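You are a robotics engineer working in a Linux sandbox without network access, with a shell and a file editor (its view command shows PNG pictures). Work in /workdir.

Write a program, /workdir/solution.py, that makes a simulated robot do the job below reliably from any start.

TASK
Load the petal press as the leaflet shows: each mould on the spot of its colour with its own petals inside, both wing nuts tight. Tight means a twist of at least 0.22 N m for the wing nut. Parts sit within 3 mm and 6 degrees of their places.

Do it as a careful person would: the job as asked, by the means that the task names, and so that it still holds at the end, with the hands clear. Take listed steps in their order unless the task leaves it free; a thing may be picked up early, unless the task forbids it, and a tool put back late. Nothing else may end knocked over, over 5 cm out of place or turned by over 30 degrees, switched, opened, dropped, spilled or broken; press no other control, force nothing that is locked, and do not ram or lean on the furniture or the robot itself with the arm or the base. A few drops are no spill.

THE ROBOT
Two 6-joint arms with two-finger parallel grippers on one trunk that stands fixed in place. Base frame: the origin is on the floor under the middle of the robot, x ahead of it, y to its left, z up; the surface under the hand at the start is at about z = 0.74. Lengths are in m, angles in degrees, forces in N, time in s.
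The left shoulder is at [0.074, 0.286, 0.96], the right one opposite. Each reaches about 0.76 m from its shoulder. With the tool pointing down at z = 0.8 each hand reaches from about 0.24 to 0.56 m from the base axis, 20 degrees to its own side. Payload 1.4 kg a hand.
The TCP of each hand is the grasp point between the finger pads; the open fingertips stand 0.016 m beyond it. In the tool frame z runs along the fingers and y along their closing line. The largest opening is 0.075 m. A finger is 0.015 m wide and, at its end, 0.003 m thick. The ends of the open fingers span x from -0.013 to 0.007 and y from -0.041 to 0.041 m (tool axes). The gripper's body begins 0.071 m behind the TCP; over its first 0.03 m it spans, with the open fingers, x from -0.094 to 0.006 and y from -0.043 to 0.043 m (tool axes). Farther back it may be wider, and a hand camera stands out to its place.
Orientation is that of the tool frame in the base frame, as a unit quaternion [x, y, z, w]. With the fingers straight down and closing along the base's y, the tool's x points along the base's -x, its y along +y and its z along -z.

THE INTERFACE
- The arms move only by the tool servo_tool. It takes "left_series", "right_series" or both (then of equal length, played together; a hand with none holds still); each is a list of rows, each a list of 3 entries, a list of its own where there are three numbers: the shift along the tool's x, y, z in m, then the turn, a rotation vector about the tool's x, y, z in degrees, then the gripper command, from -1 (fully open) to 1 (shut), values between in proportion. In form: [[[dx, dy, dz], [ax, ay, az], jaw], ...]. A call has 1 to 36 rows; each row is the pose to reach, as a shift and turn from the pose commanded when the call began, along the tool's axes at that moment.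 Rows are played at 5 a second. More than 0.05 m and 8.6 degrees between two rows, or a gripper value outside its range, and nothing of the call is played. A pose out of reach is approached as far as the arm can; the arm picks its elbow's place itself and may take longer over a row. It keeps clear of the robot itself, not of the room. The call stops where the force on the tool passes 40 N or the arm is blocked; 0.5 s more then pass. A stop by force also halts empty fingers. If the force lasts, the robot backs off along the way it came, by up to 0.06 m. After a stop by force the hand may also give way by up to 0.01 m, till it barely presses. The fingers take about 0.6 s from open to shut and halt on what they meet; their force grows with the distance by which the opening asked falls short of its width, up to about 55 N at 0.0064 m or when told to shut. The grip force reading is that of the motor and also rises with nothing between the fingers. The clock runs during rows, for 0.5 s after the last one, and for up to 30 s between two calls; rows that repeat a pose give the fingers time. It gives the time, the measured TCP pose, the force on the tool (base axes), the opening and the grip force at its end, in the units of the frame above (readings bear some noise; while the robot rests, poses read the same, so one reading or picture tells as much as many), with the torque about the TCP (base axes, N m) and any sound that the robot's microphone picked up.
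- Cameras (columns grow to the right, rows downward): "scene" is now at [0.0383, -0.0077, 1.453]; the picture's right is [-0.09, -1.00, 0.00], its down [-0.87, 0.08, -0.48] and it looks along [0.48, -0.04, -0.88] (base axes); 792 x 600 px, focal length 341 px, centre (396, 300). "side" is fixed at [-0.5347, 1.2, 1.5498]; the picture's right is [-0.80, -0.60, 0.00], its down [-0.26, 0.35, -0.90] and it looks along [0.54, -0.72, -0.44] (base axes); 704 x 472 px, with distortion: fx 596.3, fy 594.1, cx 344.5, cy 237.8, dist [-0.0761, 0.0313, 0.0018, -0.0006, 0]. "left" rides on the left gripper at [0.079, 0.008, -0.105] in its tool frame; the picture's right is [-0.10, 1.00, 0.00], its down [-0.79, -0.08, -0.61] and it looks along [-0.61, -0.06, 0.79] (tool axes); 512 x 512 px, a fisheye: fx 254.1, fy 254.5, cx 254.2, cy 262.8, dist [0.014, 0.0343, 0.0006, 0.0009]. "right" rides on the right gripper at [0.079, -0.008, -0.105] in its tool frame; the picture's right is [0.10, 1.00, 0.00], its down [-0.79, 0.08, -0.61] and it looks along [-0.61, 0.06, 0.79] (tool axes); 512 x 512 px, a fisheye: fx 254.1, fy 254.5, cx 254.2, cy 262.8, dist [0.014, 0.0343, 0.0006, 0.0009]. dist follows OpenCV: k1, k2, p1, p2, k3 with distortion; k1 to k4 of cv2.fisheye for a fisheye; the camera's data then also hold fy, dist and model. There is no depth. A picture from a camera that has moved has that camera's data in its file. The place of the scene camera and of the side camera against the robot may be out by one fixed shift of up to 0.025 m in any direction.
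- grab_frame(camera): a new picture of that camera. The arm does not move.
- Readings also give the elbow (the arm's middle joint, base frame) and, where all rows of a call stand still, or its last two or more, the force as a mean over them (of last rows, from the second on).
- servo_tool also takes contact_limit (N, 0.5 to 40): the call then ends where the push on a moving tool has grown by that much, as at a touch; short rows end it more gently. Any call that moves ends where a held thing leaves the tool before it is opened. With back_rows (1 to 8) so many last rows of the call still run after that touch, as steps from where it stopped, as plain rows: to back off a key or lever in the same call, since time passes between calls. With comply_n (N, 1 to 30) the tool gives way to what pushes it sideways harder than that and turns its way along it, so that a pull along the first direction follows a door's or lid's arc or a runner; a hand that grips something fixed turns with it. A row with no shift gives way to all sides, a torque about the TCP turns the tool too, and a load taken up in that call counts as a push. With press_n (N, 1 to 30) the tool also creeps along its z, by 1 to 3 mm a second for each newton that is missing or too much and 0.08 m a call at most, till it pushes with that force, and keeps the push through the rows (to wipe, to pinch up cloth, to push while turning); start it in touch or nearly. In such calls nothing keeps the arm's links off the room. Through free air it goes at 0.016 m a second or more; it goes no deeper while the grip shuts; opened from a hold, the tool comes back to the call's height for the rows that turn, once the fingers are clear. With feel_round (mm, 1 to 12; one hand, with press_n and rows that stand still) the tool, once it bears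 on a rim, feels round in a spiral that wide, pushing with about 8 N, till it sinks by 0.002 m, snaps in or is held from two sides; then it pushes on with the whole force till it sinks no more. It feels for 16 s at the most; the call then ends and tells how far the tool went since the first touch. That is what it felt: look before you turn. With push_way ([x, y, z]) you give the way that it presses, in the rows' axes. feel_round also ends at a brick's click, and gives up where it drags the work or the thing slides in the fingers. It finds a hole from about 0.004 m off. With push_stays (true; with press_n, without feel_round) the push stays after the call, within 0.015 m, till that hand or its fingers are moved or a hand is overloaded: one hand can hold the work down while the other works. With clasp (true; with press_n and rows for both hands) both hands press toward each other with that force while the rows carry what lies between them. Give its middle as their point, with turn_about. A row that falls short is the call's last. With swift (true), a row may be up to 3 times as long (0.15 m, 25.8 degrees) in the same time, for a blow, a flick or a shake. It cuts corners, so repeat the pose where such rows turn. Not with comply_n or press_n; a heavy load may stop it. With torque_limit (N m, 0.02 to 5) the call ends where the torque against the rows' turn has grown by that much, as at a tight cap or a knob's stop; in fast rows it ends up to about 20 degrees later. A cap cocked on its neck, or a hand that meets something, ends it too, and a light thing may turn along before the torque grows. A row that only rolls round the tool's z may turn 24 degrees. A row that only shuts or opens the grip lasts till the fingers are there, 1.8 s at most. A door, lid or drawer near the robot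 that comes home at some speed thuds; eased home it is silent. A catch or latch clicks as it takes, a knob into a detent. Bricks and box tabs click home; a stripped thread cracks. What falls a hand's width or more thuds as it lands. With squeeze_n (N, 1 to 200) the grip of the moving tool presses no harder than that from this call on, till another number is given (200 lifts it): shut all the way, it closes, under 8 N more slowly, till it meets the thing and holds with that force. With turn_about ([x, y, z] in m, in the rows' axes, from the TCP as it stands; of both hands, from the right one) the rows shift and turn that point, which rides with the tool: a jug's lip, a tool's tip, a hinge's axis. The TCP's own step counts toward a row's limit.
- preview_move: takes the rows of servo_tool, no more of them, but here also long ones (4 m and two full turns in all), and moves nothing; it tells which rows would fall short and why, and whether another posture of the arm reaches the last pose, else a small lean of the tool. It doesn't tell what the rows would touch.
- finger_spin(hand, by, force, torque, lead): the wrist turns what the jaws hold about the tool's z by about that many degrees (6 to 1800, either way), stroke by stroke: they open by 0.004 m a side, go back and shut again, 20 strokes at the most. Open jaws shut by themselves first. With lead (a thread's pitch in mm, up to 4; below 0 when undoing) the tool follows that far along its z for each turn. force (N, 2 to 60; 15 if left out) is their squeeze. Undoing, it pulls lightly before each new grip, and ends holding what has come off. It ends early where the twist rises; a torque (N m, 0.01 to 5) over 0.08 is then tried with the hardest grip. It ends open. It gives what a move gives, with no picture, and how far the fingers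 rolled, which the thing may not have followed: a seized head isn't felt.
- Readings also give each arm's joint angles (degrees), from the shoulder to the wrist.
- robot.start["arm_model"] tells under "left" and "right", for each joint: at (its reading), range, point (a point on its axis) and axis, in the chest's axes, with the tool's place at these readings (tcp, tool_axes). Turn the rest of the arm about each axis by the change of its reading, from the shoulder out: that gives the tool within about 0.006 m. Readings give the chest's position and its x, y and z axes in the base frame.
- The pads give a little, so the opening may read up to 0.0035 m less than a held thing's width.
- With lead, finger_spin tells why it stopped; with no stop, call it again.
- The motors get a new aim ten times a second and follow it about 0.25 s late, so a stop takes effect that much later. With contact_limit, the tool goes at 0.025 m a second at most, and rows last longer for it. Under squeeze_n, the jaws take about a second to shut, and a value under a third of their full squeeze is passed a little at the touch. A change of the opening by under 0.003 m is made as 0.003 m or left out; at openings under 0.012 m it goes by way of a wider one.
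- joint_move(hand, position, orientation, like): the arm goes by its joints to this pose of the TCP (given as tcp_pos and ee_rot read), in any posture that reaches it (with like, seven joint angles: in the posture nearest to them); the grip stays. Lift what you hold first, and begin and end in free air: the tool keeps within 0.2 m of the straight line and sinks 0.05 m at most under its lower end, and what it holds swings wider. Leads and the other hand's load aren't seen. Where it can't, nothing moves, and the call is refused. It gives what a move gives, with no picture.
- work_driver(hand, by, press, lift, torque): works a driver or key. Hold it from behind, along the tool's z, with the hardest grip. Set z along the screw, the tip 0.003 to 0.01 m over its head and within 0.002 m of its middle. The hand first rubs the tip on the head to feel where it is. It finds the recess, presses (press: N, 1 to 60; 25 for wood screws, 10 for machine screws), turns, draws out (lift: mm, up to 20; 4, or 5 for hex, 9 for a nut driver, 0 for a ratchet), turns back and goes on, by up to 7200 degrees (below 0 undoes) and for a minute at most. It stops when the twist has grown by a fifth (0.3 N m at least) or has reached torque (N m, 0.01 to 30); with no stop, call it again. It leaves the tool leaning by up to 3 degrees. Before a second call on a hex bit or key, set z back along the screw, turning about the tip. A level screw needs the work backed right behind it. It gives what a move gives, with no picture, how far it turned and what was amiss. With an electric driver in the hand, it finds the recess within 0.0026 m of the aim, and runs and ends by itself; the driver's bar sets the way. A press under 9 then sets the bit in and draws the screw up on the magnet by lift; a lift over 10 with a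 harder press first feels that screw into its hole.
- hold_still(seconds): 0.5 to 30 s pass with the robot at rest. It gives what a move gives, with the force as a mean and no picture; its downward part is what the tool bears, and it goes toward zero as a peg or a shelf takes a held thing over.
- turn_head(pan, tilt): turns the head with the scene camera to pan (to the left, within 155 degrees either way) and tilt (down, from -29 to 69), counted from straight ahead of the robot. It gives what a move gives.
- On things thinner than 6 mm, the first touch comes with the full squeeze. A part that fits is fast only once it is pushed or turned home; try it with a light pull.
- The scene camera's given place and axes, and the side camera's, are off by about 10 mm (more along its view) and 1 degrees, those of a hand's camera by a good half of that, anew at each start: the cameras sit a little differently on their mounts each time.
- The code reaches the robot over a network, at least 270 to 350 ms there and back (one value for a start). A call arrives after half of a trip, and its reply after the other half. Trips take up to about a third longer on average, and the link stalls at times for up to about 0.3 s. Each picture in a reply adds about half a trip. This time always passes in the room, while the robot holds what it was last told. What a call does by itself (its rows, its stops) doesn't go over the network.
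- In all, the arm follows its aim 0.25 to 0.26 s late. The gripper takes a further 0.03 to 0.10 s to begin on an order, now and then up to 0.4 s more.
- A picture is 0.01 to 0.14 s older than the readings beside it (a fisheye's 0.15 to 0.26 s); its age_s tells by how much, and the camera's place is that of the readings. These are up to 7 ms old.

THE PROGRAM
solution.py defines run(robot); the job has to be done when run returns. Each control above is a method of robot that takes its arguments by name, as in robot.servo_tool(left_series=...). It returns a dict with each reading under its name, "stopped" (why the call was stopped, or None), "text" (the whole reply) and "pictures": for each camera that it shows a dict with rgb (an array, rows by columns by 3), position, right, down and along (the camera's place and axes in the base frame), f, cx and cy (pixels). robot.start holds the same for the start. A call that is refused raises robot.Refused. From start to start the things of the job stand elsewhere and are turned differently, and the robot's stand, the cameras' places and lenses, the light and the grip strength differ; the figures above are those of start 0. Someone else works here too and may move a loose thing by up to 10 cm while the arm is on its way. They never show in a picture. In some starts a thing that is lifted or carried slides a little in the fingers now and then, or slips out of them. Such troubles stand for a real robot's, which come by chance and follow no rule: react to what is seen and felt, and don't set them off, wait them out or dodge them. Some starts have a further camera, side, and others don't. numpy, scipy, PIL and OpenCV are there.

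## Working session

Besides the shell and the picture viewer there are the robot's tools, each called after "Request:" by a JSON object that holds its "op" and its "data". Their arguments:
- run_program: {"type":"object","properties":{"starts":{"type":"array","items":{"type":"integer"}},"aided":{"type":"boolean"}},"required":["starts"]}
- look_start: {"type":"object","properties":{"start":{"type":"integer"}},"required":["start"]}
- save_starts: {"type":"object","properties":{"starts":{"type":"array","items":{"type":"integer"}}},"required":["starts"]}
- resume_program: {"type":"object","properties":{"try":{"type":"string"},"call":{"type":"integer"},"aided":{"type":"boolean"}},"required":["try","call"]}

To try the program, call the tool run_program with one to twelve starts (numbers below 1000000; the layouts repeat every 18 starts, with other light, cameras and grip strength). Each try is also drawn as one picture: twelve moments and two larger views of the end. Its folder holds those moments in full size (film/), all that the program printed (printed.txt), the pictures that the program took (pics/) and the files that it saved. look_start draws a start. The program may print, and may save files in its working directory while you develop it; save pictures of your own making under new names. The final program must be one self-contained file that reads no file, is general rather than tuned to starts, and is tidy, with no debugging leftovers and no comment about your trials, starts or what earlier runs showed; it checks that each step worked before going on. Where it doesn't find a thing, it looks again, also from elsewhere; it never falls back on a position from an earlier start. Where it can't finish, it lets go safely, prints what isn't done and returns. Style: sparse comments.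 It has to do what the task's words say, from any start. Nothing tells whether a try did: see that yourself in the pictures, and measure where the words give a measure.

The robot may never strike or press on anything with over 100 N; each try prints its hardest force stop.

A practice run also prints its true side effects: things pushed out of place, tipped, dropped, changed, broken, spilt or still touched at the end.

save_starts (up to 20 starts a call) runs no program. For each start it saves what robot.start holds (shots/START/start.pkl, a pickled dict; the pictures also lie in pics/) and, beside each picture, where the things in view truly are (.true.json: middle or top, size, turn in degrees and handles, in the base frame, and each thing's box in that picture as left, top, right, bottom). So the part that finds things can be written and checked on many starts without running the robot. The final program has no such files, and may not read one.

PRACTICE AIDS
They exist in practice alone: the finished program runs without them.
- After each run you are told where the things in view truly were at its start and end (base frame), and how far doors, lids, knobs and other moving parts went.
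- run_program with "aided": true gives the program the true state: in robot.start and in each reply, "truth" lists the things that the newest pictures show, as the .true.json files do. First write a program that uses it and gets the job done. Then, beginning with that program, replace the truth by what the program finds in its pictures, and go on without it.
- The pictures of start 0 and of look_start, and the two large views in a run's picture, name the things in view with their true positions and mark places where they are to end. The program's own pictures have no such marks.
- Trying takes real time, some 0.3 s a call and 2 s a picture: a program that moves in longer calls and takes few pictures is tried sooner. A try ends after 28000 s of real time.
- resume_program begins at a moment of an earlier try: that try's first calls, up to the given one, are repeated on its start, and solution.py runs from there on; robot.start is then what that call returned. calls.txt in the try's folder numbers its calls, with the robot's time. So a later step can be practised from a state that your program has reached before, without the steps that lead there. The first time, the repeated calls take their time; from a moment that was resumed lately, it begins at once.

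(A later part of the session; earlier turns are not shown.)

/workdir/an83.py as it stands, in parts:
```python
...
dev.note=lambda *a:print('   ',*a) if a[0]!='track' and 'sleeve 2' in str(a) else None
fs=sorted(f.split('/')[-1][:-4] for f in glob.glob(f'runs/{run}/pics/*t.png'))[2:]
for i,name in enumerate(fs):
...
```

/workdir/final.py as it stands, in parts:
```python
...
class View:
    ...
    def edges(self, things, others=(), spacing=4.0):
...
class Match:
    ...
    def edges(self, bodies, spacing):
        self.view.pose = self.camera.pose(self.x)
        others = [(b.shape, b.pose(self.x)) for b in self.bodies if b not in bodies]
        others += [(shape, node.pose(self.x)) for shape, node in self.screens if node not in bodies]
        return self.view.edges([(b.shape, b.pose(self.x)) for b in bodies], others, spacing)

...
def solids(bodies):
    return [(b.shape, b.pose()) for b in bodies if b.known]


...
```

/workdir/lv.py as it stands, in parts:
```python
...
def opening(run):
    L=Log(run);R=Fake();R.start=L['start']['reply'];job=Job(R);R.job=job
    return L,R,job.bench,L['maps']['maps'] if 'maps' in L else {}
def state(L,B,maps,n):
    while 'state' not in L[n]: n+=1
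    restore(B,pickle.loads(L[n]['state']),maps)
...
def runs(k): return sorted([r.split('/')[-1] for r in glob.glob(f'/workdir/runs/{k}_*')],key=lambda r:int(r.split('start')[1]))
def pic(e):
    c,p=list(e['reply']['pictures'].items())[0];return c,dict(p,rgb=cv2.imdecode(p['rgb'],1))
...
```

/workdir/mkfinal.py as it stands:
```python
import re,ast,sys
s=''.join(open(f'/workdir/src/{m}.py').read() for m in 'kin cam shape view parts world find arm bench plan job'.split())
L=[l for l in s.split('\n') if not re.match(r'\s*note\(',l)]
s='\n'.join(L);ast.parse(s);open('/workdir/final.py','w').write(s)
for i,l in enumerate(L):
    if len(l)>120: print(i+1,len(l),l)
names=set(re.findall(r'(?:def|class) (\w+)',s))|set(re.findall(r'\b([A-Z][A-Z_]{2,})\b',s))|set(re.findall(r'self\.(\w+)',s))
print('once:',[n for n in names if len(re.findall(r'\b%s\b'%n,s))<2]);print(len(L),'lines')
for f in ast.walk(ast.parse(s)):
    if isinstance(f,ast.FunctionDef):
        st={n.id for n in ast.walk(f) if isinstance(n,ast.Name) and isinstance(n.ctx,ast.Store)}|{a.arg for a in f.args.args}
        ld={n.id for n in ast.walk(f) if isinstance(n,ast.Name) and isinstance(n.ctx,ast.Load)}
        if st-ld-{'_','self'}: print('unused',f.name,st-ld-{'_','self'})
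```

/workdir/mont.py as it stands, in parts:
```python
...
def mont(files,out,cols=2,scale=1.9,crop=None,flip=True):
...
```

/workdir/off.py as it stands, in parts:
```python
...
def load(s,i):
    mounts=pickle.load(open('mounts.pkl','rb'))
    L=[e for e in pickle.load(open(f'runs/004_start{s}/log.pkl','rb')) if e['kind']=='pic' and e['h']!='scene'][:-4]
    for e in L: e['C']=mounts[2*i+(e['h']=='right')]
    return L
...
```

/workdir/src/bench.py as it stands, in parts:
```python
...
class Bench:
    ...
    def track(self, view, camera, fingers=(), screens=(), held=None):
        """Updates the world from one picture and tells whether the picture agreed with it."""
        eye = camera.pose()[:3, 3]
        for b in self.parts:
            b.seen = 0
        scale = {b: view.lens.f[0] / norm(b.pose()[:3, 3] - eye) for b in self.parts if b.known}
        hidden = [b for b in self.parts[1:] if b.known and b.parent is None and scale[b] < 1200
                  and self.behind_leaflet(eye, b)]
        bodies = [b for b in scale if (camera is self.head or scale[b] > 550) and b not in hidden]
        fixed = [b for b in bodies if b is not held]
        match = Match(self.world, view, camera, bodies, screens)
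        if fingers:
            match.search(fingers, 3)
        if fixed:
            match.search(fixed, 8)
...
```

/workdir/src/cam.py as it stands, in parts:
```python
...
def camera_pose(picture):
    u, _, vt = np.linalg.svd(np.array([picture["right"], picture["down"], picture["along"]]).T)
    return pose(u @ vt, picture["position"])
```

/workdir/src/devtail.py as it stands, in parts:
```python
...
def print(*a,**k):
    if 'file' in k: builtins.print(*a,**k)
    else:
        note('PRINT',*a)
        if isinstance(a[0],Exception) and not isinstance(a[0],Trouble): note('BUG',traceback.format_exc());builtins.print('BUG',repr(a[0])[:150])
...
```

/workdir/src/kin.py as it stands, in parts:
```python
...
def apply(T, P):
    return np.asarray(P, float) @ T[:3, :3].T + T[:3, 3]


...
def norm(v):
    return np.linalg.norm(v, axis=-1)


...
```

```bash
cd /workdir; sed -i 's/b.parent is None and scale\[b\] < 1200/b.parent is None and scale[b] < 1000/' src/bench.py; python mkfinal.py; diff final_023.py final.py; timeout 400 python mock.py 12 2>&1 | tail -3; python - <<'E'
from lv import *
L,R,B,maps=opening('024_start120');state(L,B,maps,8);v=View(pic(L[7])[1])
try: print(len(v.edges([],[])))
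except Exception as e: print('ERR',repr(e))
try: print(len(v.edges([],solids(B.parts))))
except Exception as e: print('ERR',repr(e))
E
```

```text
once: ['CC_STAT_AREA', '__getitem__', '__len__', 'MORPH_ELLIPSE', 'INTER_LINEAR', 'BORDER_REPLICATE', 'MORPH_OPEN']
2312 lines
409c409
<         parts = []
---
>         parts = [np.zeros((0, 20))]
988c988
<         shape, turns = body.shape, 1 if body.kind == "bar" else 8
---
>         shape, turns, rarity = body.shape, 1 if body.kind == "bar" else 8, 0.18 if body.kind == "sleeve" else 0.06
1001c1001
<                 yield self.rated(body, Found(score - 0.06 * min(tilt_of(T), 1), T), (colour + score) / 2, others)
---
>                 yield self.rated(body, Found(score - rarity * min(tilt_of(T), 1), T), (colour + score) / 2, others)
1293,1294c1293,1295
<     def behind_leaflet(self, view, body):
<         return self.from_leaflets(np.linspace(view.pose[:3, 3], body.pose()[:3, 3], 40)[8:]).min() < 5 * MM
---
>     def behind_leaflet(self, eye, body):
>         sight = np.linspace(eye, body.pose()[:3, 3], 40)[8:]
>         return self.mapped is not None and self.from_leaflets(sight).min() < 5 * MM
1319c1320,1321
<         """Searches the free table and on top of things near the part's last place; failing that, it has fallen."""
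---
>         """Searches the free table and on top of things near the part's last place; failing that, it has fallen.
>         From afar a standing and a lying part may look alike, so only a close view overrules a fair level match."""
1323c1325,1326
<         area = (near | ~top.covered(things)) & ~top.covered(solids(b for b in others if b.shape is body.shape))
---
>         twin = top.covered(solids(b for b in others if b.shape is body.shape))
>         area = (near | ~top.covered(things)) & (distance_from(twin) > 4 * MM)
1330c1333,1334
<         if score < (0.88 if screens else least) and self.mapped is not None and not body.known:
---
>         close = score > least and norm(T[:3, 3] - top.eye) < 0.3
>         if score < (0.88 if close else least) and self.mapped is not None and not body.known:
1399c1403,1405
<         bodies = [b for b in scale if camera is self.head or scale[b] > 550]
---
>         hidden = [b for b in self.parts[1:] if b.known and b.parent is None and scale[b] < 1000
>                   and self.behind_leaflet(eye, b)]
>         bodies = [b for b in scale if (camera is self.head or scale[b] > 550) and b not in hidden]
1439c1445
<                 and (b.missed() if b is wanted else b.gone() and not self.behind_leaflet(view, b))]
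---
>                 and (b.missed() if b is wanted else b.gone() and not self.behind_leaflet(view.pose[:3, 3], b))]
2090a2097,2102
>     def search_by_hand(self, wanted):
>         for arm in self.bench.arms[::-1]:
>             tour = self.look_round(arm, SEARCH_TOUR)
>             while not all(b.known for b in wanted) and next(tour, True) is None:
>                 pass
> 
2096,2099c2108
<         for arm in self.bench.arms[::-1]:
<             tour = self.look_round(arm, SEARCH_TOUR)
<             while not all(b.known for b in wanted) and next(tour, True) is None:
<                 pass
---
>         self.search_by_hand(wanted)
2119a2129,2132
>             doubtful = [b for b in todo if b.known]
>             for b in doubtful:
>                 b.forget()
>             self.search_by_hand(doubtful)
== 12 0 60 s {'rows': 5986, 'gap': (4.2, 'yellow lid'), 'mid': (10.2, 'white lid')} [12, 12]
    yel:r8/6 blu:l0/6x> yel:l44/10x> whi:l-36/18> sle:r-42/7 nut:r34/6 Wr14/190 Wl14/190
ERR ValueError('need at least one array to concatenate')
0
```

```bash
cd /workdir; cp final.py solution.py; cp final.py final_025.py; cp -r src src_025; python -c "
import solution; print('ok', solution.run)"
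```

```text
ok <function run at 0x7f480eb0f4c0>
```

Request:
{"op": "run_program", "data": {"starts": [20028,21008,22019,23012,24023,25016,26027,27001,28014,29025,30018,31030]}}

```text
start 20028: the program ran to its end; ended at 2444 s after 845 calls; force stops 0; side effects: none; picture: runs/025_start20028/film.png
truly, at the start (base frame, m): petal press base middle [0.381, -0.108, 0.782], turned -94.0 degrees; white lower mould middle [0.405, 0.117, 0.753], turned -172.0 degrees; cosmos petal stack middle [0.407, -0.374, 0.759], turned -90.0 degrees; white mould lid middle [0.535, 0.149, 0.747], turned 16.0 degrees; blue lower mould middle [0.309, 0.235, 0.753], turned -34.0 degrees; rose petal stack middle [0.407, -0.478, 0.759], turned -90.0 degrees; blue mould lid middle [0.294, 0.322, 0.747], turned 143.0 degrees; teal lower mould middle [0.423, 0.247, 0.753], turned 10.0 degrees; poppy petal stack middle [0.408, -0.322, 0.759], turned -90.0 degrees; teal mould lid middle [0.326, 0.141, 0.747], turned 162.0 degrees; yellow lower mould middle [0.245, 0.116, 0.753], turned 98.0 degrees; lily petal stack middle [0.407, -0.426, 0.759], turned -90.0 degrees; yellow mould lid middle [0.53, 0.232, 0.747], turned -131.0 degrees; clamp bar middle [0.273, -0.109, 0.747], turned -90.0 degrees; stop sleeve middle [0.267, -0.535, 0.757], turned -5.0 degrees; thick washer middle [0.326, -0.351, 0.743], turned 127.0 degrees
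truly, at the end (base frame, m): petal press base middle [0.381, -0.109, 0.782], turned -94.0 degrees; white lower mould middle [0.386, -0.035, 0.769], turned -94.0 degrees; cosmos petal stack middle [0.385, -0.035, 0.771], turned -95.0 degrees; white mould lid middle [0.386, -0.034, 0.782], turned -94.0 degrees; blue lower mould middle [0.382, -0.083, 0.769], turned -94.0 degrees; rose petal stack middle [0.384, -0.083, 0.771], turned -93.0 degrees; blue mould lid middle [0.383, -0.083, 0.782], turned -94.0 degrees; teal lower mould middle [0.38, -0.133, 0.769], turned -94.0 degrees; poppy petal stack middle [0.381, -0.134, 0.771], turned -94.0 degrees; teal mould lid middle [0.379, -0.133, 0.782], turned -94.0 degrees; yellow lower mould middle [0.376, -0.182, 0.769], turned -94.0 degrees; lily petal stack middle [0.377, -0.183, 0.771], turned -95.0 degrees; yellow mould lid middle [0.376, -0.182, 0.782], turned -94.0 degrees; clamp bar middle [0.38, -0.108, 0.797], turned -94.0 degrees; stop sleeve middle [0.372, -0.233, 0.773], turned 156.0 degrees; thick washer middle [0.389, 0.015, 0.806], turned -73.0 degrees
the fingers do not get round teal lid
The press is loaded and tight.

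start 21008: the program ran to its end; ended at 2980 s after 1083 calls; force stops 0; side effects: none; picture: runs/025_start21008/film.png
truly, at the start (base frame, m): petal press base middle [0.561, -0.074, 0.782], turned -92.0 degrees; white lower mould middle [0.524, 0.377, 0.753], turned 151.0 degrees; cosmos petal stack middle [0.525, -0.351, 0.759], turned -75.0 degrees; white mould lid middle [0.418, 0.161, 0.747], turned -28.0 degrees; blue lower mould middle [0.565, 0.127, 0.753], turned -100.0 degrees; rose petal stack middle [0.554, -0.451, 0.759], turned -75.0 degrees; blue mould lid middle [0.408, 0.389, 0.747], turned -107.0 degrees; teal lower mould middle [0.667, 0.235, 0.753], turned 55.0 degrees; poppy petal stack middle [0.513, -0.301, 0.759], turned -75.0 degrees; teal mould lid middle [0.655, 0.367, 0.747], turned -28.0 degrees; yellow lower mould middle [0.565, 0.235, 0.753], turned -144.0 degrees; lily petal stack middle [0.539, -0.402, 0.759], turned -75.0 degrees; yellow mould lid middle [0.467, 0.243, 0.747], turned -69.0 degrees; clamp bar middle [0.465, -0.031, 0.747], turned -98.0 degrees; stop sleeve middle [0.389, -0.098, 0.757], turned 127.0 degrees; thick washer middle [0.481, -0.219, 0.743], turned -59.0 degrees
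truly, at the end (base frame, m): petal press base middle [0.561, -0.074, 0.782], turned -92.0 degrees; white lower mould middle [0.563, 0.0, 0.769], turned -92.0 degrees; cosmos petal stack middle [0.564, 0.0, 0.771], turned -91.0 degrees; white mould lid middle [0.564, 0.0, 0.782], turned -91.0 degrees; blue lower mould middle [0.562, -0.049, 0.769], turned -92.0 degrees; rose petal stack middle [0.564, -0.048, 0.771], turned -95.0 degrees; blue mould lid middle [0.562, -0.048, 0.782], turned -92.0 degrees; teal lower mould middle [0.56, -0.098, 0.769], turned -92.0 degrees; poppy petal stack middle [0.56, -0.098, 0.771], turned -94.0 degrees; teal mould lid middle [0.56, -0.099, 0.782], turned -93.0 degrees; yellow lower mould middle [0.559, -0.147, 0.769], turned -92.0 degrees; lily petal stack middle [0.559, -0.147, 0.771], turned -90.0 degrees; yellow mould lid middle [0.56, -0.147, 0.782], turned -91.0 degrees; clamp bar middle [0.561, -0.074, 0.797], turned -92.0 degrees; stop sleeve middle [0.564, 0.05, 0.773], turned 140.0 degrees; thick washer middle [0.557, -0.197, 0.806], turned -36.0 degrees
The press is loaded and tight.

start 22019: the program ran to its end; ended at 3160 s after 1173 calls; force stops 0; side effects: none; picture: runs/025_start22019/film.png
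truly, at the start (base frame, m): petal press base middle [0.522, -0.111, 0.782], turned -89.0 degrees; white lower mould middle [0.593, 0.345, 0.753], turned -50.0 degrees; cosmos petal stack middle [0.544, -0.394, 0.759], turned -95.0 degrees; white mould lid middle [0.42, 0.062, 0.747], turned -78.0 degrees; blue lower mould middle [0.573, 0.193, 0.753], turned -179.0 degrees; rose petal stack middle [0.537, -0.498, 0.759], turned -95.0 degrees; blue mould lid middle [0.392, 0.239, 0.747], turned -67.0 degrees; teal lower mould middle [0.48, 0.28, 0.753], turned -115.0 degrees; poppy petal stack middle [0.55, -0.342, 0.759], turned -95.0 degrees; teal mould lid middle [0.417, 0.153, 0.747], turned 37.0 degrees; yellow lower mould middle [0.664, 0.195, 0.753], turned 137.0 degrees; lily petal stack middle [0.541, -0.446, 0.759], turned -95.0 degrees; yellow mould lid middle [0.554, 0.096, 0.747], turned 86.0 degrees; clamp bar middle [0.431, -0.145, 0.747], turned -89.0 degrees; stop sleeve middle [0.379, -0.097, 0.757], turned -51.0 degrees; thick washer middle [0.394, -0.332, 0.743], turned -6.0 degrees
truly, at the end (base frame, m): petal press base middle [0.521, -0.111, 0.782], turned -90.0 degrees; white lower mould middle [0.521, -0.037, 0.769], turned -90.0 degrees; cosmos petal stack middle [0.52, -0.037, 0.771], turned -91.0 degrees; white mould lid middle [0.521, -0.037, 0.782], turned -90.0 degrees; blue lower mould middle [0.521, -0.086, 0.769], turned -90.0 degrees; rose petal stack middle [0.523, -0.087, 0.771], turned -90.0 degrees; blue mould lid middle [0.52, -0.086, 0.782], turned -90.0 degrees; teal lower mould middle [0.521, -0.136, 0.769], turned -90.0 degrees; poppy petal stack middle [0.523, -0.137, 0.771], turned -90.0 degrees; teal mould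 lid middle [0.521, -0.137, 0.782], turned -90.0 degrees; yellow lower mould middle [0.521, -0.185, 0.769], turned -90.0 degrees; lily petal stack middle [0.522, -0.186, 0.771], turned -91.0 degrees; yellow mould lid middle [0.521, -0.185, 0.782], turned -89.0 degrees; clamp bar middle [0.521, -0.112, 0.797], turned 90.0 degrees; stop sleeve middle [0.521, 0.013, 0.773], turned -47.0 degrees; thick washer middle [0.521, -0.235, 0.806], turned 172.0 degrees
the grip on red petal stack failed
nut 1 does not go in
nut 2 is not as it was
The press is loaded and tight.

start 23012: the program ran to its end; ended at 2550 s after 906 calls; force stops 0; side effects: none; picture: runs/025_start23012/film.png
truly, at the start (base frame, m): petal press base middle [0.414, -0.002, 0.782], turned -89.0 degrees; white lower mould middle [0.306, 0.244, 0.753], turned 177.0 degrees; cosmos petal stack middle [0.396, -0.289, 0.759], turned -91.0 degrees; white mould lid middle [0.312, 0.138, 0.747], turned 98.0 degrees; blue lower mould middle [0.387, 0.227, 0.753], turned 149.0 degrees; rose petal stack middle [0.396, -0.393, 0.759], turned -91.0 degrees; blue mould lid middle [0.24, 0.404, 0.747], turned 92.0 degrees; teal lower mould middle [0.535, 0.334, 0.753], turned -46.0 degrees; poppy petal stack middle [0.398, -0.237, 0.759], turned -91.0 degrees; teal mould lid middle [0.234, 0.177, 0.747], turned 34.0 degrees; yellow lower mould middle [0.497, 0.232, 0.753], turned 48.0 degrees; lily petal stack middle [0.396, -0.341, 0.759], turned -91.0 degrees; yellow mould lid middle [0.403, 0.365, 0.747], turned 153.0 degrees; clamp bar middle [0.274, -0.059, 0.747], turned -91.0 degrees; stop sleeve middle [0.55, -0.4, 0.757], turned 26.0 degrees; thick washer middle [0.319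, -0.267, 0.743], turned -4.0 degrees
truly, at the end (base frame, m): petal press base middle [0.413, -0.002, 0.782], turned -89.0 degrees; white lower mould middle [0.413, 0.072, 0.769], turned -89.0 degrees; cosmos petal stack middle [0.412, 0.072, 0.771], turned -89.0 degrees; white mould lid middle [0.413, 0.072, 0.782], turned -89.0 degrees; blue lower mould middle [0.413, 0.022, 0.769], turned -89.0 degrees; rose petal stack middle [0.414, 0.022, 0.771], turned -89.0 degrees; blue mould lid middle [0.413, 0.022, 0.782], turned -90.0 degrees; teal lower mould middle [0.413, -0.026, 0.769], turned -89.0 degrees; poppy petal stack middle [0.414, -0.026, 0.771], turned -89.0 degrees; teal mould lid middle [0.414, -0.027, 0.782], turned -89.0 degrees; yellow lower mould middle [0.414, -0.077, 0.769], turned -89.0 degrees; lily petal stack middle [0.415, -0.076, 0.771], turned -89.0 degrees; yellow mould lid middle [0.415, -0.077, 0.782], turned -89.0 degrees; clamp bar middle [0.413, -0.002, 0.797], turned -89.0 degrees; stop sleeve middle [0.412, 0.122, 0.773], turned -45.0 degrees; thick washer middle [0.411, 0.121, 0.806], turned -153.0 degrees
The press is loaded and tight.

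start 24023: the program ran to its end; ended at 2310 s after 795 calls; force stops 0; side effects: none; picture: runs/025_start24023/film.png
truly, at the start (base frame, m): petal press base middle [0.405, -0.031, 0.782], turned -96.0 degrees; white lower mould middle [0.521, 0.276, 0.753], turned -149.0 degrees; cosmos petal stack middle [0.37, -0.393, 0.759], turned -77.0 degrees; white mould lid middle [0.249, 0.153, 0.747], turned 20.0 degrees; blue lower mould middle [0.551, 0.177, 0.753], turned -3.0 degrees; rose petal stack middle [0.395, -0.494, 0.759], turned -77.0 degrees; blue mould lid middle [0.318, 0.321, 0.747], turned 176.0 degrees; teal lower mould middle [0.397, 0.341, 0.753], turned -75.0 degrees; poppy petal stack middle [0.36, -0.342, 0.759], turned -77.0 degrees; teal mould lid middle [0.259, 0.238, 0.747], turned -24.0 degrees; yellow lower mould middle [0.408, 0.157, 0.753], turned -89.0 degrees; lily petal stack middle [0.382, -0.444, 0.759], turned -77.0 degrees; yellow mould lid middle [0.235, 0.349, 0.747], turned -35.0 degrees; clamp bar middle [0.273, -0.163, 0.747], turned -87.0 degrees; stop sleeve middle [0.535, -0.442, 0.757], turned -77.0 degrees; thick washer middle [0.279, -0.397, 0.743], turned -110.0 degrees
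truly, at the end (base frame, m): petal press base middle [0.405, -0.031, 0.782], turned -96.0 degrees; white lower mould middle [0.413, 0.042, 0.769], turned -96.0 degrees; cosmos petal stack middle [0.412, 0.042, 0.771], turned -98.0 degrees; white mould lid middle [0.413, 0.042, 0.782], turned -96.0 degrees; blue lower mould middle [0.407, -0.006, 0.769], turned -96.0 degrees; rose petal stack middle [0.408, -0.005, 0.771], turned -95.0 degrees; blue mould lid middle [0.407, -0.005, 0.782], turned -95.0 degrees; teal lower mould middle [0.402, -0.056, 0.769], turned -96.0 degrees; poppy petal stack middle [0.403, -0.056, 0.771], turned -96.0 degrees; teal mould lid middle [0.402, -0.057, 0.782], turned -97.0 degrees; yellow lower mould middle [0.397, -0.105, 0.769], turned -96.0 degrees; lily petal stack middle [0.398, -0.105, 0.771], turned -99.0 degrees; yellow mould lid middle [0.398, -0.105, 0.782], turned -96.0 degrees; clamp bar middle [0.404, -0.031, 0.797], turned -96.0 degrees; stop sleeve middle [0.419, 0.093, 0.773], turned -158.0 degrees; thick washer middle [0.391, -0.154, 0.806], turned -116.0 degrees
The press is loaded and tight.

start 25016: the program ran to its end; ended at 2861 s after 999 calls; force stops 0; side effects: none; picture: runs/025_start25016/film.png
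truly, at the start (base frame, m): petal press base middle [0.507, -0.006, 0.782], turned -89.0 degrees; white lower mould middle [0.344, 0.453, 0.753], turned -21.0 degrees; cosmos petal stack middle [0.497, -0.285, 0.759], turned -99.0 degrees; white mould lid middle [0.337, 0.249, 0.747], turned 89.0 degrees; blue lower mould middle [0.419, 0.184, 0.753], turned 93.0 degrees; rose petal stack middle [0.483, -0.388, 0.759], turned -99.0 degrees; blue mould lid middle [0.477, 0.403, 0.747], turned -155.0 degrees; teal lower mould middle [0.609, 0.317, 0.753], turned -102.0 degrees; poppy petal stack middle [0.507, -0.234, 0.759], turned -99.0 degrees; teal mould lid middle [0.619, 0.404, 0.747], turned -159.0 degrees; yellow lower mould middle [0.475, 0.303, 0.753], turned 48.0 degrees; lily petal stack middle [0.49, -0.337, 0.759], turned -99.0 degrees; yellow mould lid middle [0.363, 0.358, 0.747], turned -173.0 degrees; clamp bar middle [0.409, -0.044, 0.747], turned 91.0 degrees; stop sleeve middle [0.659, -0.434, 0.757], turned 127.0 degrees; thick washer middle [0.349, -0.132, 0.743], turned 74.0 degrees
truly, at the end (base frame, m): petal press base middle [0.507, -0.006, 0.782], turned -89.0 degrees; white lower mould middle [0.505, 0.068, 0.769], turned -89.0 degrees; cosmos petal stack middle [0.506, 0.068, 0.771], turned -90.0 degrees; white mould lid middle [0.505, 0.068, 0.782], turned -89.0 degrees; blue lower mould middle [0.507, 0.019, 0.769], turned -89.0 degrees; rose petal stack middle [0.508, 0.019, 0.771], turned -88.0 degrees; blue mould lid middle [0.507, 0.019, 0.782], turned -89.0 degrees; teal lower mould middle [0.508, -0.031, 0.769], turned -88.0 degrees; poppy petal stack middle [0.51, -0.03, 0.771], turned -86.0 degrees; teal mould lid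 middle [0.508, -0.03, 0.782], turned -88.0 degrees; yellow lower mould middle [0.508, -0.08, 0.769], turned -89.0 degrees; lily petal stack middle [0.509, -0.08, 0.771], turned -89.0 degrees; yellow mould lid middle [0.509, -0.08, 0.782], turned -89.0 degrees; clamp bar middle [0.507, -0.006, 0.797], turned 91.0 degrees; stop sleeve middle [0.504, 0.118, 0.773], turned 70.0 degrees; thick washer middle [0.509, -0.129, 0.806], turned -148.0 degrees
things have moved near sleeve 2
sleeve 1 is not as it was
The press is loaded and tight.

start 26027: the program ran to its end; ended at 2337 s after 817 calls; force stops 0; side effects: none; picture: runs/025_start26027/film.png
truly, at the start (base frame, m): petal press base middle [0.41, -0.184, 0.782], turned -91.0 degrees; white lower mould middle [0.339, 0.214, 0.753], turned 115.0 degrees; cosmos petal stack middle [0.416, -0.473, 0.759], turned -84.0 degrees; white mould lid middle [0.266, -0.006, 0.747], turned -91.0 degrees; blue lower mould middle [0.368, 0.054, 0.753], turned -95.0 degrees; rose petal stack middle [0.428, -0.576, 0.759], turned -84.0 degrees; blue mould lid middle [0.286, 0.298, 0.747], turned 113.0 degrees; teal lower mould middle [0.504, 0.191, 0.753], turned 11.0 degrees; poppy petal stack middle [0.412, -0.421, 0.759], turned -84.0 degrees; teal mould lid middle [0.256, 0.102, 0.747], turned -108.0 degrees; yellow lower mould middle [0.406, 0.127, 0.753], turned -166.0 degrees; lily petal stack middle [0.421, -0.525, 0.759], turned -84.0 degrees; yellow mould lid middle [0.529, 0.309, 0.747], turned 80.0 degrees; clamp bar middle [0.306, -0.195, 0.747], turned -81.0 degrees; stop sleeve middle [0.26, -0.383, 0.757], turned -50.0 degrees; thick washer middle [0.331, -0.019, 0.743],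 turned 85.0 degrees
truly, at the end (base frame, m): petal press base middle [0.41, -0.184, 0.782], turned -91.0 degrees; white lower mould middle [0.412, -0.109, 0.769], turned -92.0 degrees; cosmos petal stack middle [0.411, -0.109, 0.771], turned -91.0 degrees; white mould lid middle [0.412, -0.109, 0.782], turned -92.0 degrees; blue lower mould middle [0.411, -0.158, 0.769], turned -91.0 degrees; rose petal stack middle [0.413, -0.159, 0.771], turned -91.0 degrees; blue mould lid middle [0.411, -0.158, 0.782], turned -91.0 degrees; teal lower mould middle [0.409, -0.208, 0.769], turned -91.0 degrees; poppy petal stack middle [0.41, -0.208, 0.771], turned -91.0 degrees; teal mould lid middle [0.409, -0.207, 0.782], turned -91.0 degrees; yellow lower mould middle [0.409, -0.258, 0.769], turned -91.0 degrees; lily petal stack middle [0.409, -0.258, 0.771], turned -91.0 degrees; yellow mould lid middle [0.409, -0.258, 0.782], turned -91.0 degrees; clamp bar middle [0.409, -0.184, 0.797], turned -91.0 degrees; stop sleeve middle [0.408, -0.307, 0.773], turned -82.0 degrees; thick washer middle [0.412, -0.06, 0.806], turned 86.0 degrees
The press is loaded and tight.

start 27001: the program ran to its end; ended at 2231 s after 787 calls; force stops 0; side effects: none; picture: runs/025_start27001/film.png
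truly, at the start (base frame, m): petal press base middle [0.41, -0.017, 0.782], turned 84.0 degrees; white lower mould middle [0.518, 0.297, 0.753], turned 25.0 degrees; cosmos petal stack middle [0.445, -0.267, 0.759], turned -87.0 degrees; white mould lid middle [0.318, 0.2, 0.747], turned 143.0 degrees; blue lower mould middle [0.319, 0.323, 0.753], turned 49.0 degrees; rose petal stack middle [0.452, -0.37, 0.759], turned -87.0 degrees; blue mould lid middle [0.428, 0.434, 0.747], turned 60.0 degrees; teal lower mould middle [0.441, 0.345, 0.753], turned 100.0 degrees; poppy petal stack middle [0.443, -0.215, 0.759], turned -87.0 degrees; teal mould lid middle [0.592, 0.425, 0.747], turned -62.0 degrees; yellow lower mould middle [0.429, 0.234, 0.753], turned -29.0 degrees; lily petal stack middle [0.448, -0.319, 0.759], turned -87.0 degrees; yellow mould lid middle [0.342, 0.447, 0.747], turned 24.0 degrees; clamp bar middle [0.307, -0.037, 0.747], turned 94.0 degrees; stop sleeve middle [0.495, 0.063, 0.757], turned 66.0 degrees; thick washer middle [0.325, -0.295, 0.743], turned -148.0 degrees
truly, at the end (base frame, m): petal press base middle [0.41, -0.017, 0.782], turned 84.0 degrees; white lower mould middle [0.403, -0.091, 0.769], turned 84.0 degrees; cosmos petal stack middle [0.402, -0.091, 0.771], turned 84.0 degrees; white mould lid middle [0.403, -0.091, 0.782], turned 84.0 degrees; blue lower mould middle [0.408, -0.041, 0.769], turned 84.0 degrees; rose petal stack middle [0.407, -0.041, 0.771], turned 83.0 degrees; blue mould lid middle [0.408, -0.04, 0.782], turned 84.0 degrees; teal lower mould middle [0.412, 0.008, 0.769], turned 84.0 degrees; poppy petal stack middle [0.41, 0.007, 0.771], turned 84.0 degrees; teal mould lid middle [0.412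, 0.007, 0.782], turned 84.0 degrees; yellow lower mould middle [0.417, 0.057, 0.769], turned 84.0 degrees; lily petal stack middle [0.416, 0.057, 0.771], turned 85.0 degrees; yellow mould lid middle [0.417, 0.057, 0.782], turned 84.0 degrees; clamp bar middle [0.41, -0.016, 0.797], turned 84.0 degrees; stop sleeve middle [0.422, 0.107, 0.773], turned 60.0 degrees; thick washer middle [0.397, -0.14, 0.806], turned 101.0 degrees
teal lower mould does not go in
The press is loaded and tight.

start 28014: the program ran to its end; ended at 2758 s after 1020 calls; force stops 0; side effects: none; picture: runs/025_start28014/film.png
truly, at the start (base frame, m): petal press base middle [0.5, -0.15, 0.782], turned -90.0 degrees; white lower mould middle [0.627, 0.232, 0.753], turned -93.0 degrees; cosmos petal stack middle [0.487, -0.392, 0.759], turned -97.0 degrees; white mould lid middle [0.37, 0.013, 0.747], turned 158.0 degrees; blue lower mould middle [0.473, 0.054, 0.753], turned 2.0 degrees; rose petal stack middle [0.476, -0.496, 0.759], turned -97.0 degrees; blue mould lid middle [0.529, 0.15, 0.747], turned -10.0 degrees; teal lower mould middle [0.51, 0.281, 0.753], turned 146.0 degrees; poppy petal stack middle [0.494, -0.341, 0.759], turned -97.0 degrees; teal mould lid middle [0.381, 0.094, 0.747], turned -88.0 degrees; yellow lower mould middle [0.344, 0.299, 0.753], turned -95.0 degrees; lily petal stack middle [0.481, -0.444, 0.759], turned -97.0 degrees; yellow mould lid middle [0.378, 0.194, 0.747], turned 179.0 degrees; clamp bar middle [0.368, -0.194, 0.747], turned -88.0 degrees; stop sleeve middle [0.533, -0.601, 0.757], turned 97.0 degrees; thick washer middle [0.37, -0.599, 0.743], turned -162.0 degrees
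truly, at the end (base frame, m): petal press base middle [0.5, -0.15, 0.782], turned -90.0 degrees; white lower mould middle [0.5, -0.075, 0.769], turned -90.0 degrees; cosmos petal stack middle [0.5, -0.075, 0.771], turned -90.0 degrees; white mould lid middle [0.5, -0.076, 0.782], turned -90.0 degrees; blue lower mould middle [0.5, -0.125, 0.769], turned -90.0 degrees; rose petal stack middle [0.502, -0.126, 0.771], turned -90.0 degrees; blue mould lid middle [0.501, -0.126, 0.782], turned -90.0 degrees; teal lower mould middle [0.5, -0.174, 0.769], turned -91.0 degrees; poppy petal stack middle [0.501, -0.174, 0.771], turned -90.0 degrees; teal mould lid middle [0.5, -0.174, 0.782], turned -90.0 degrees; yellow lower mould middle [0.5, -0.224, 0.769], turned -90.0 degrees; lily petal stack middle [0.501, -0.223, 0.771], turned -90.0 degrees; yellow mould lid middle [0.5, -0.223, 0.782], turned -90.0 degrees; clamp bar middle [0.5, -0.149, 0.797], turned -90.0 degrees; stop sleeve middle [0.5, -0.026, 0.773], turned 22.0 degrees; thick washer middle [0.499, -0.274, 0.806], turned -87.0 degrees
the fingers do not get round blue lower mould
the fingers do not get round blue lower mould
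The press is loaded and tight.

start 29025: the program ran to its end; ended at 2325 s after 809 calls; force stops 0; side effects: none; picture: runs/025_start29025/film.png
truly, at the start (base frame, m): petal press base middle [0.404, 0.013, 0.782], turned -89.0 degrees; white lower mould middle [0.388, 0.298, 0.753], turned 87.0 degrees; cosmos petal stack middle [0.405, -0.274, 0.759], turned -90.0 degrees; white mould lid middle [0.29, 0.187, 0.747], turned 117.0 degrees; blue lower mould middle [0.398, 0.224, 0.753], turned 116.0 degrees; rose petal stack middle [0.407, -0.378, 0.759], turned -90.0 degrees; blue mould lid middle [0.296, 0.444, 0.747], turned 143.0 degrees; teal lower mould middle [0.41, 0.455, 0.753], turned -33.0 degrees; poppy petal stack middle [0.407, -0.222, 0.759], turned -90.0 degrees; teal mould lid middle [0.291, 0.267, 0.747], turned -80.0 degrees; yellow lower mould middle [0.472, 0.361, 0.753], turned 162.0 degrees; lily petal stack middle [0.406, -0.326, 0.759], turned -90.0 degrees; yellow mould lid middle [0.266, 0.346, 0.747], turned -94.0 degrees; clamp bar middle [0.271, -0.019, 0.747], turned -93.0 degrees; stop sleeve middle [0.347, -0.314, 0.757], turned -96.0 degrees; thick washer middle [0.291, -0.308, 0.743], turned -59.0 degrees
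truly, at the end (base frame, m): petal press base middle [0.404, 0.013, 0.782], turned -90.0 degrees; white lower mould middle [0.404, 0.086, 0.769], turned -90.0 degrees; cosmos petal stack middle [0.404, 0.085, 0.771], turned -90.0 degrees; white mould lid middle [0.405, 0.086, 0.782], turned -90.0 degrees; blue lower mould middle [0.404, 0.037, 0.769], turned -90.0 degrees; rose petal stack middle [0.405, 0.037, 0.771], turned -89.0 degrees; blue mould lid middle [0.404, 0.037, 0.782], turned -90.0 degrees; teal lower mould middle [0.404, -0.012, 0.769], turned -90.0 degrees; poppy petal stack middle [0.404, -0.012, 0.771], turned -89.0 degrees; teal mould lid middle [0.404, -0.013, 0.782], turned -90.0 degrees; yellow lower mould middle [0.405, -0.062, 0.769], turned -89.0 degrees; lily petal stack middle [0.406, -0.061, 0.771], turned -89.0 degrees; yellow mould lid middle [0.406, -0.062, 0.782], turned -89.0 degrees; clamp bar middle [0.403, 0.013, 0.797], turned -90.0 degrees; stop sleeve middle [0.405, -0.112, 0.773], turned -35.0 degrees; thick washer middle [0.405, -0.112, 0.806], turned 94.0 degrees
teal lower mould is not as it was
The press is loaded and tight.

start 30018: the program ran to its end; ended at 2309 s after 802 calls; force stops 0; side effects: none; picture: runs/025_start30018/film.png
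truly, at the start (base frame, m): petal press base middle [0.381, -0.108, 0.782], turned -94.0 degrees; white lower mould middle [0.405, 0.117, 0.753], turned -172.0 degrees; cosmos petal stack middle [0.407, -0.374, 0.759], turned -90.0 degrees; white mould lid middle [0.535, 0.149, 0.747], turned 16.0 degrees; blue lower mould middle [0.309, 0.235, 0.753], turned -34.0 degrees; rose petal stack middle [0.407, -0.478, 0.759], turned -90.0 degrees; blue mould lid middle [0.294, 0.322, 0.747], turned 143.0 degrees; teal lower mould middle [0.423, 0.247, 0.753], turned 10.0 degrees; poppy petal stack middle [0.408, -0.322, 0.759], turned -90.0 degrees; teal mould lid middle [0.326, 0.141, 0.747], turned 162.0 degrees; yellow lower mould middle [0.245, 0.116, 0.753], turned 98.0 degrees; lily petal stack middle [0.407, -0.426, 0.759], turned -90.0 degrees; yellow mould lid middle [0.53, 0.232, 0.747], turned -131.0 degrees; clamp bar middle [0.273, -0.109, 0.747], turned -90.0 degrees; stop sleeve middle [0.267, -0.535, 0.757], turned -5.0 degrees; thick washer middle [0.326, -0.351, 0.743], turned 127.0 degrees
truly, at the end (base frame, m): petal press base middle [0.381, -0.108, 0.782], turned -94.0 degrees; white lower mould middle [0.386, -0.034, 0.769], turned -95.0 degrees; cosmos petal stack middle [0.385, -0.035, 0.771], turned -93.0 degrees; white mould lid middle [0.386, -0.035, 0.782], turned -95.0 degrees; blue lower mould middle [0.383, -0.084, 0.769], turned -94.0 degrees; rose petal stack middle [0.385, -0.084, 0.771], turned -92.0 degrees; blue mould lid middle [0.383, -0.084, 0.782], turned -95.0 degrees; teal lower mould middle [0.379, -0.134, 0.769], turned -94.0 degrees; poppy petal stack middle [0.38, -0.134, 0.771], turned -92.0 degrees; teal mould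 lid middle [0.379, -0.134, 0.782], turned -94.0 degrees; yellow lower mould middle [0.375, -0.182, 0.769], turned -95.0 degrees; lily petal stack middle [0.375, -0.183, 0.771], turned -97.0 degrees; yellow mould lid middle [0.375, -0.182, 0.782], turned -95.0 degrees; clamp bar middle [0.381, -0.108, 0.797], turned -94.0 degrees; stop sleeve middle [0.373, -0.232, 0.773], turned -158.0 degrees; thick washer middle [0.39, 0.016, 0.806], turned -82.0 degrees
red petal stack is not as it was
The press is loaded and tight.

start 31030: the program ran to its end; ended at 2558 s after 902 calls; force stops 0; side effects: none; picture: runs/025_start31030/film.png
truly, at the start (base frame, m): petal press base middle [0.488, -0.075, 0.782], turned -98.0 degrees; white lower mould middle [0.599, 0.379, 0.753], turned -163.0 degrees; cosmos petal stack middle [0.505, -0.324, 0.759], turned -90.0 degrees; white mould lid middle [0.607, 0.228, 0.747], turned -110.0 degrees; blue lower mould middle [0.436, 0.16, 0.753], turned -108.0 degrees; rose petal stack middle [0.507, -0.428, 0.759], turned -90.0 degrees; blue mould lid middle [0.356, 0.383, 0.747], turned -19.0 degrees; teal lower mould middle [0.516, 0.28, 0.753], turned 153.0 degrees; poppy petal stack middle [0.507, -0.272, 0.759], turned -90.0 degrees; teal mould lid middle [0.358, 0.165, 0.747], turned -82.0 degrees; yellow lower mould middle [0.434, 0.244, 0.753], turned 153.0 degrees; lily petal stack middle [0.506, -0.376, 0.759], turned -90.0 degrees; yellow mould lid middle [0.433, 0.344, 0.747], turned 84.0 degrees; clamp bar middle [0.374, -0.057, 0.747], turned 82.0 degrees; stop sleeve middle [0.524, -0.489, 0.757], turned 31.0 degrees; thick washer middle [0.413, -0.359, 0.743], turned -120.0 degrees
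truly, at the end (base frame, m): petal press base middle [0.488, -0.075, 0.782], turned -98.0 degrees; white lower mould middle [0.498, -0.002, 0.769], turned -98.0 degrees; cosmos petal stack middle [0.498, -0.003, 0.771], turned -98.0 degrees; white mould lid middle [0.498, -0.003, 0.782], turned -98.0 degrees; blue lower mould middle [0.492, -0.051, 0.769], turned -97.0 degrees; rose petal stack middle [0.494, -0.051, 0.771], turned -97.0 degrees; blue mould lid middle [0.492, -0.051, 0.782], turned -97.0 degrees; teal lower mould middle [0.486, -0.1, 0.769], turned -98.0 degrees; poppy petal stack middle [0.488, -0.1, 0.771], turned -97.0 degrees; teal mould lid middle [0.485, -0.1, 0.782], turned -99.0 degrees; yellow lower mould middle [0.479, -0.149, 0.769], turned -98.0 degrees; lily petal stack middle [0.479, -0.149, 0.771], turned -98.0 degrees; yellow mould lid middle [0.479, -0.149, 0.782], turned -98.0 degrees; clamp bar middle [0.488, -0.075, 0.797], turned 82.0 degrees; stop sleeve middle [0.505, 0.047, 0.773], turned 114.0 degrees; thick washer middle [0.506, 0.048, 0.806], turned -103.0 degrees
the left arm stopped in row 5 (left hand): the held thing left the tool; the commanded pose is now the measured one
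The press is loaded and tight.
```

```bash
cd /workdir; cat ends.py; python ends.py 025; ls runs/025_start20028 runs/025_start20028/film; tail -5 runs/025_start20028/calls.txt
```

```text
"""ends.py NNN : last head picture of each try, with the first one's edges in red where they differ"""
from lv import *
ims=[]
for run in runs(sys.argv[1]):
    fs=sorted(glob.glob(f'runs/{run}/pics/*scene*.png'),key=lambda f:int(f.split('/')[-1].split('_')[0]))
    if os.path.exists(f'runs/{run}/log.pkl'):
        L=opening(run)[0];ns=[n for n,l in notes(run,'track head')];a,b=(pic(L[n])[1]['rgb'][:,:,::-1] for n in(ns[0],ns[-1]))
    else: a,b=cv2.imread(fs[1]),cv2.imread(fs[-1])
    d=abs(cv2.GaussianBlur(a.astype('f4')-b,(0,0),1)).max(-1)>14
    m=b.copy();m[d]=m[d]*.6+np.array((0,0,100));m=np.ascontiguousarray(m[130:450]);cv2.putText(m,run[4:],(5,25),0,.8,(0,0,255),2);ims.append(m)
mont(ims,'a.png',2,1,flip=False)
runs/025_start20028:
calls.txt
film
film.png
pics
printed.txt
solution.py

runs/025_start20028/film:
00_0s.png
01_56s.png
02_130s.png
03_207s.png
04_346s.png
05_550s.png
06_847s.png
07_1058s.png
08_1308s.png
09_1612s.png
10_2095s.png
11_2444s.png
841 2431.1 s servo_tool
842 2431.7 s grab_frame
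843 2434.6 s servo_tool
844 2442.9 s servo_tool
845 2443.3 s grab_frame
```

View /workdir/a.png

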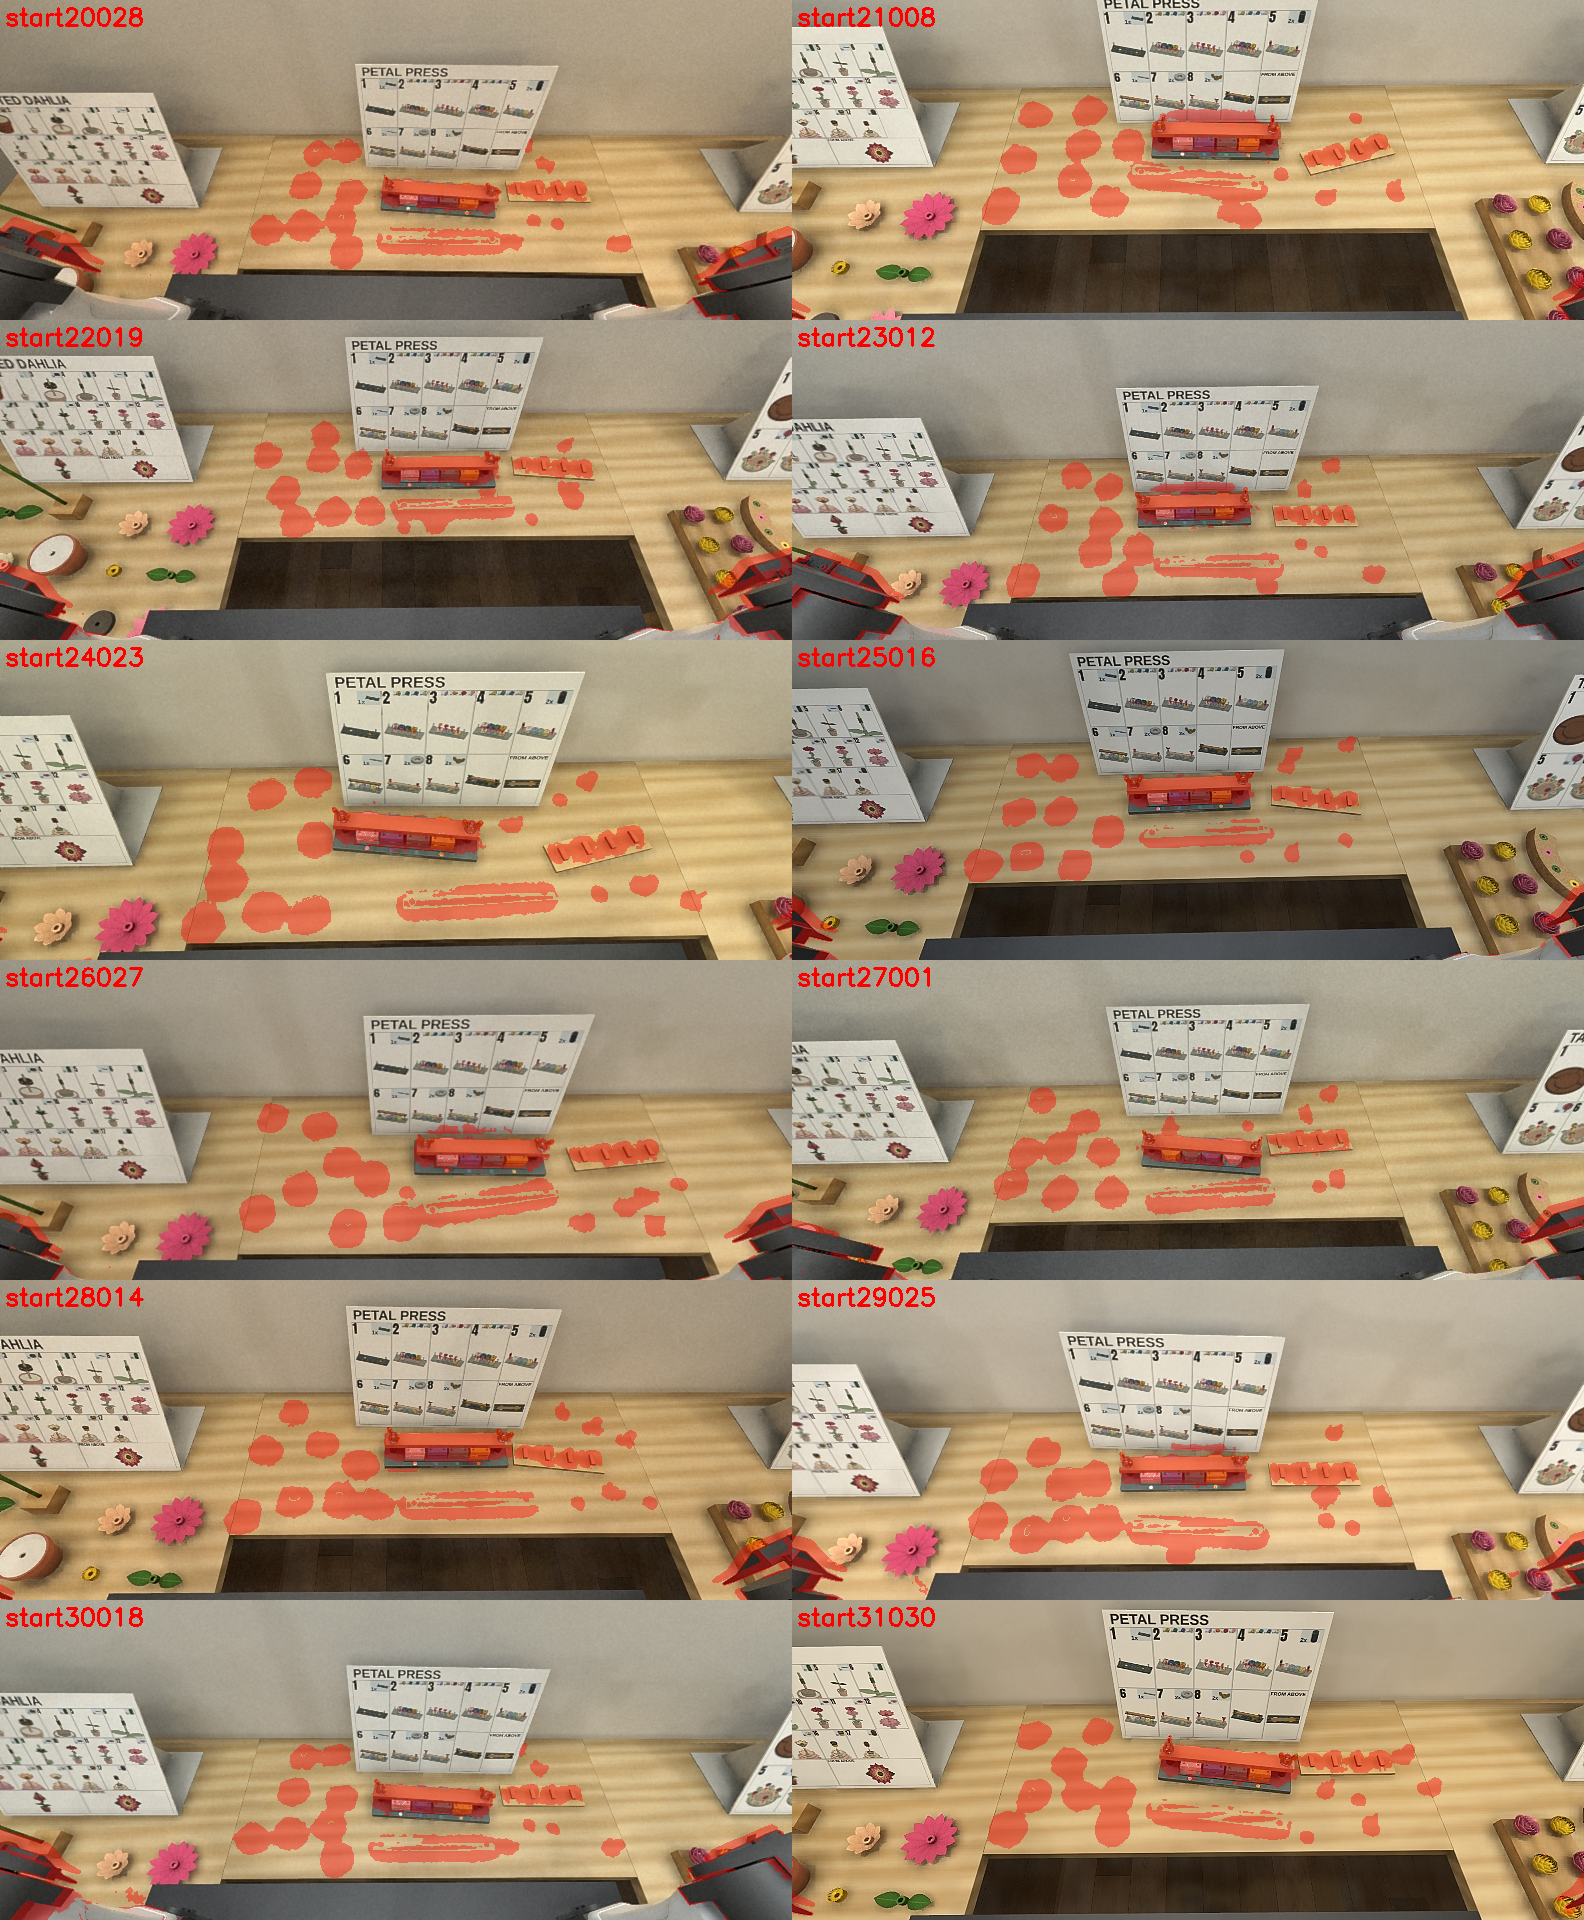

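```bash
cd /workdir; cat > an92.py <<'E'
from an80 import *
ims=[]
for run in runs(sys.argv[1]):
    fs=sorted(glob.glob(f'runs/{run}/pics/*t.png'),key=lambda f:int(f.split('/')[-1].split('_')[0]))
    pos=lambda f:camera_pose(json.load(open(f[:-3]+'json')))
    tip=lambda f:apply(pos(f),(0,0.0,0.135))
    last=fs[-1];other=next(f for f in fs[::-1] if norm(tip(f)-tip(last))>0.15)
    for f in(other,last):
        m=cv2.imread(f)[170:380,150:360][::-1,::-1];m=(255*(m/255)**.65).astype('uint8');m=np.ascontiguousarray(cv2.resize(m,(280,280),interpolation=cv2.INTER_CUBIC))
        cv2.putText(m,run[9:]+' '+f.split('/')[-1][:-4],(3,14),0,.5,(0,255,255),1);ims.append(m)
mont(ims,'a.png',6,1,flip=False)
E
python an92.py 025; python -c "
import cv2;print(cv2.imread('/workdir/runs/025_start22019/film.png').shape)"
```

```text
(1000, 1280, 3)
```

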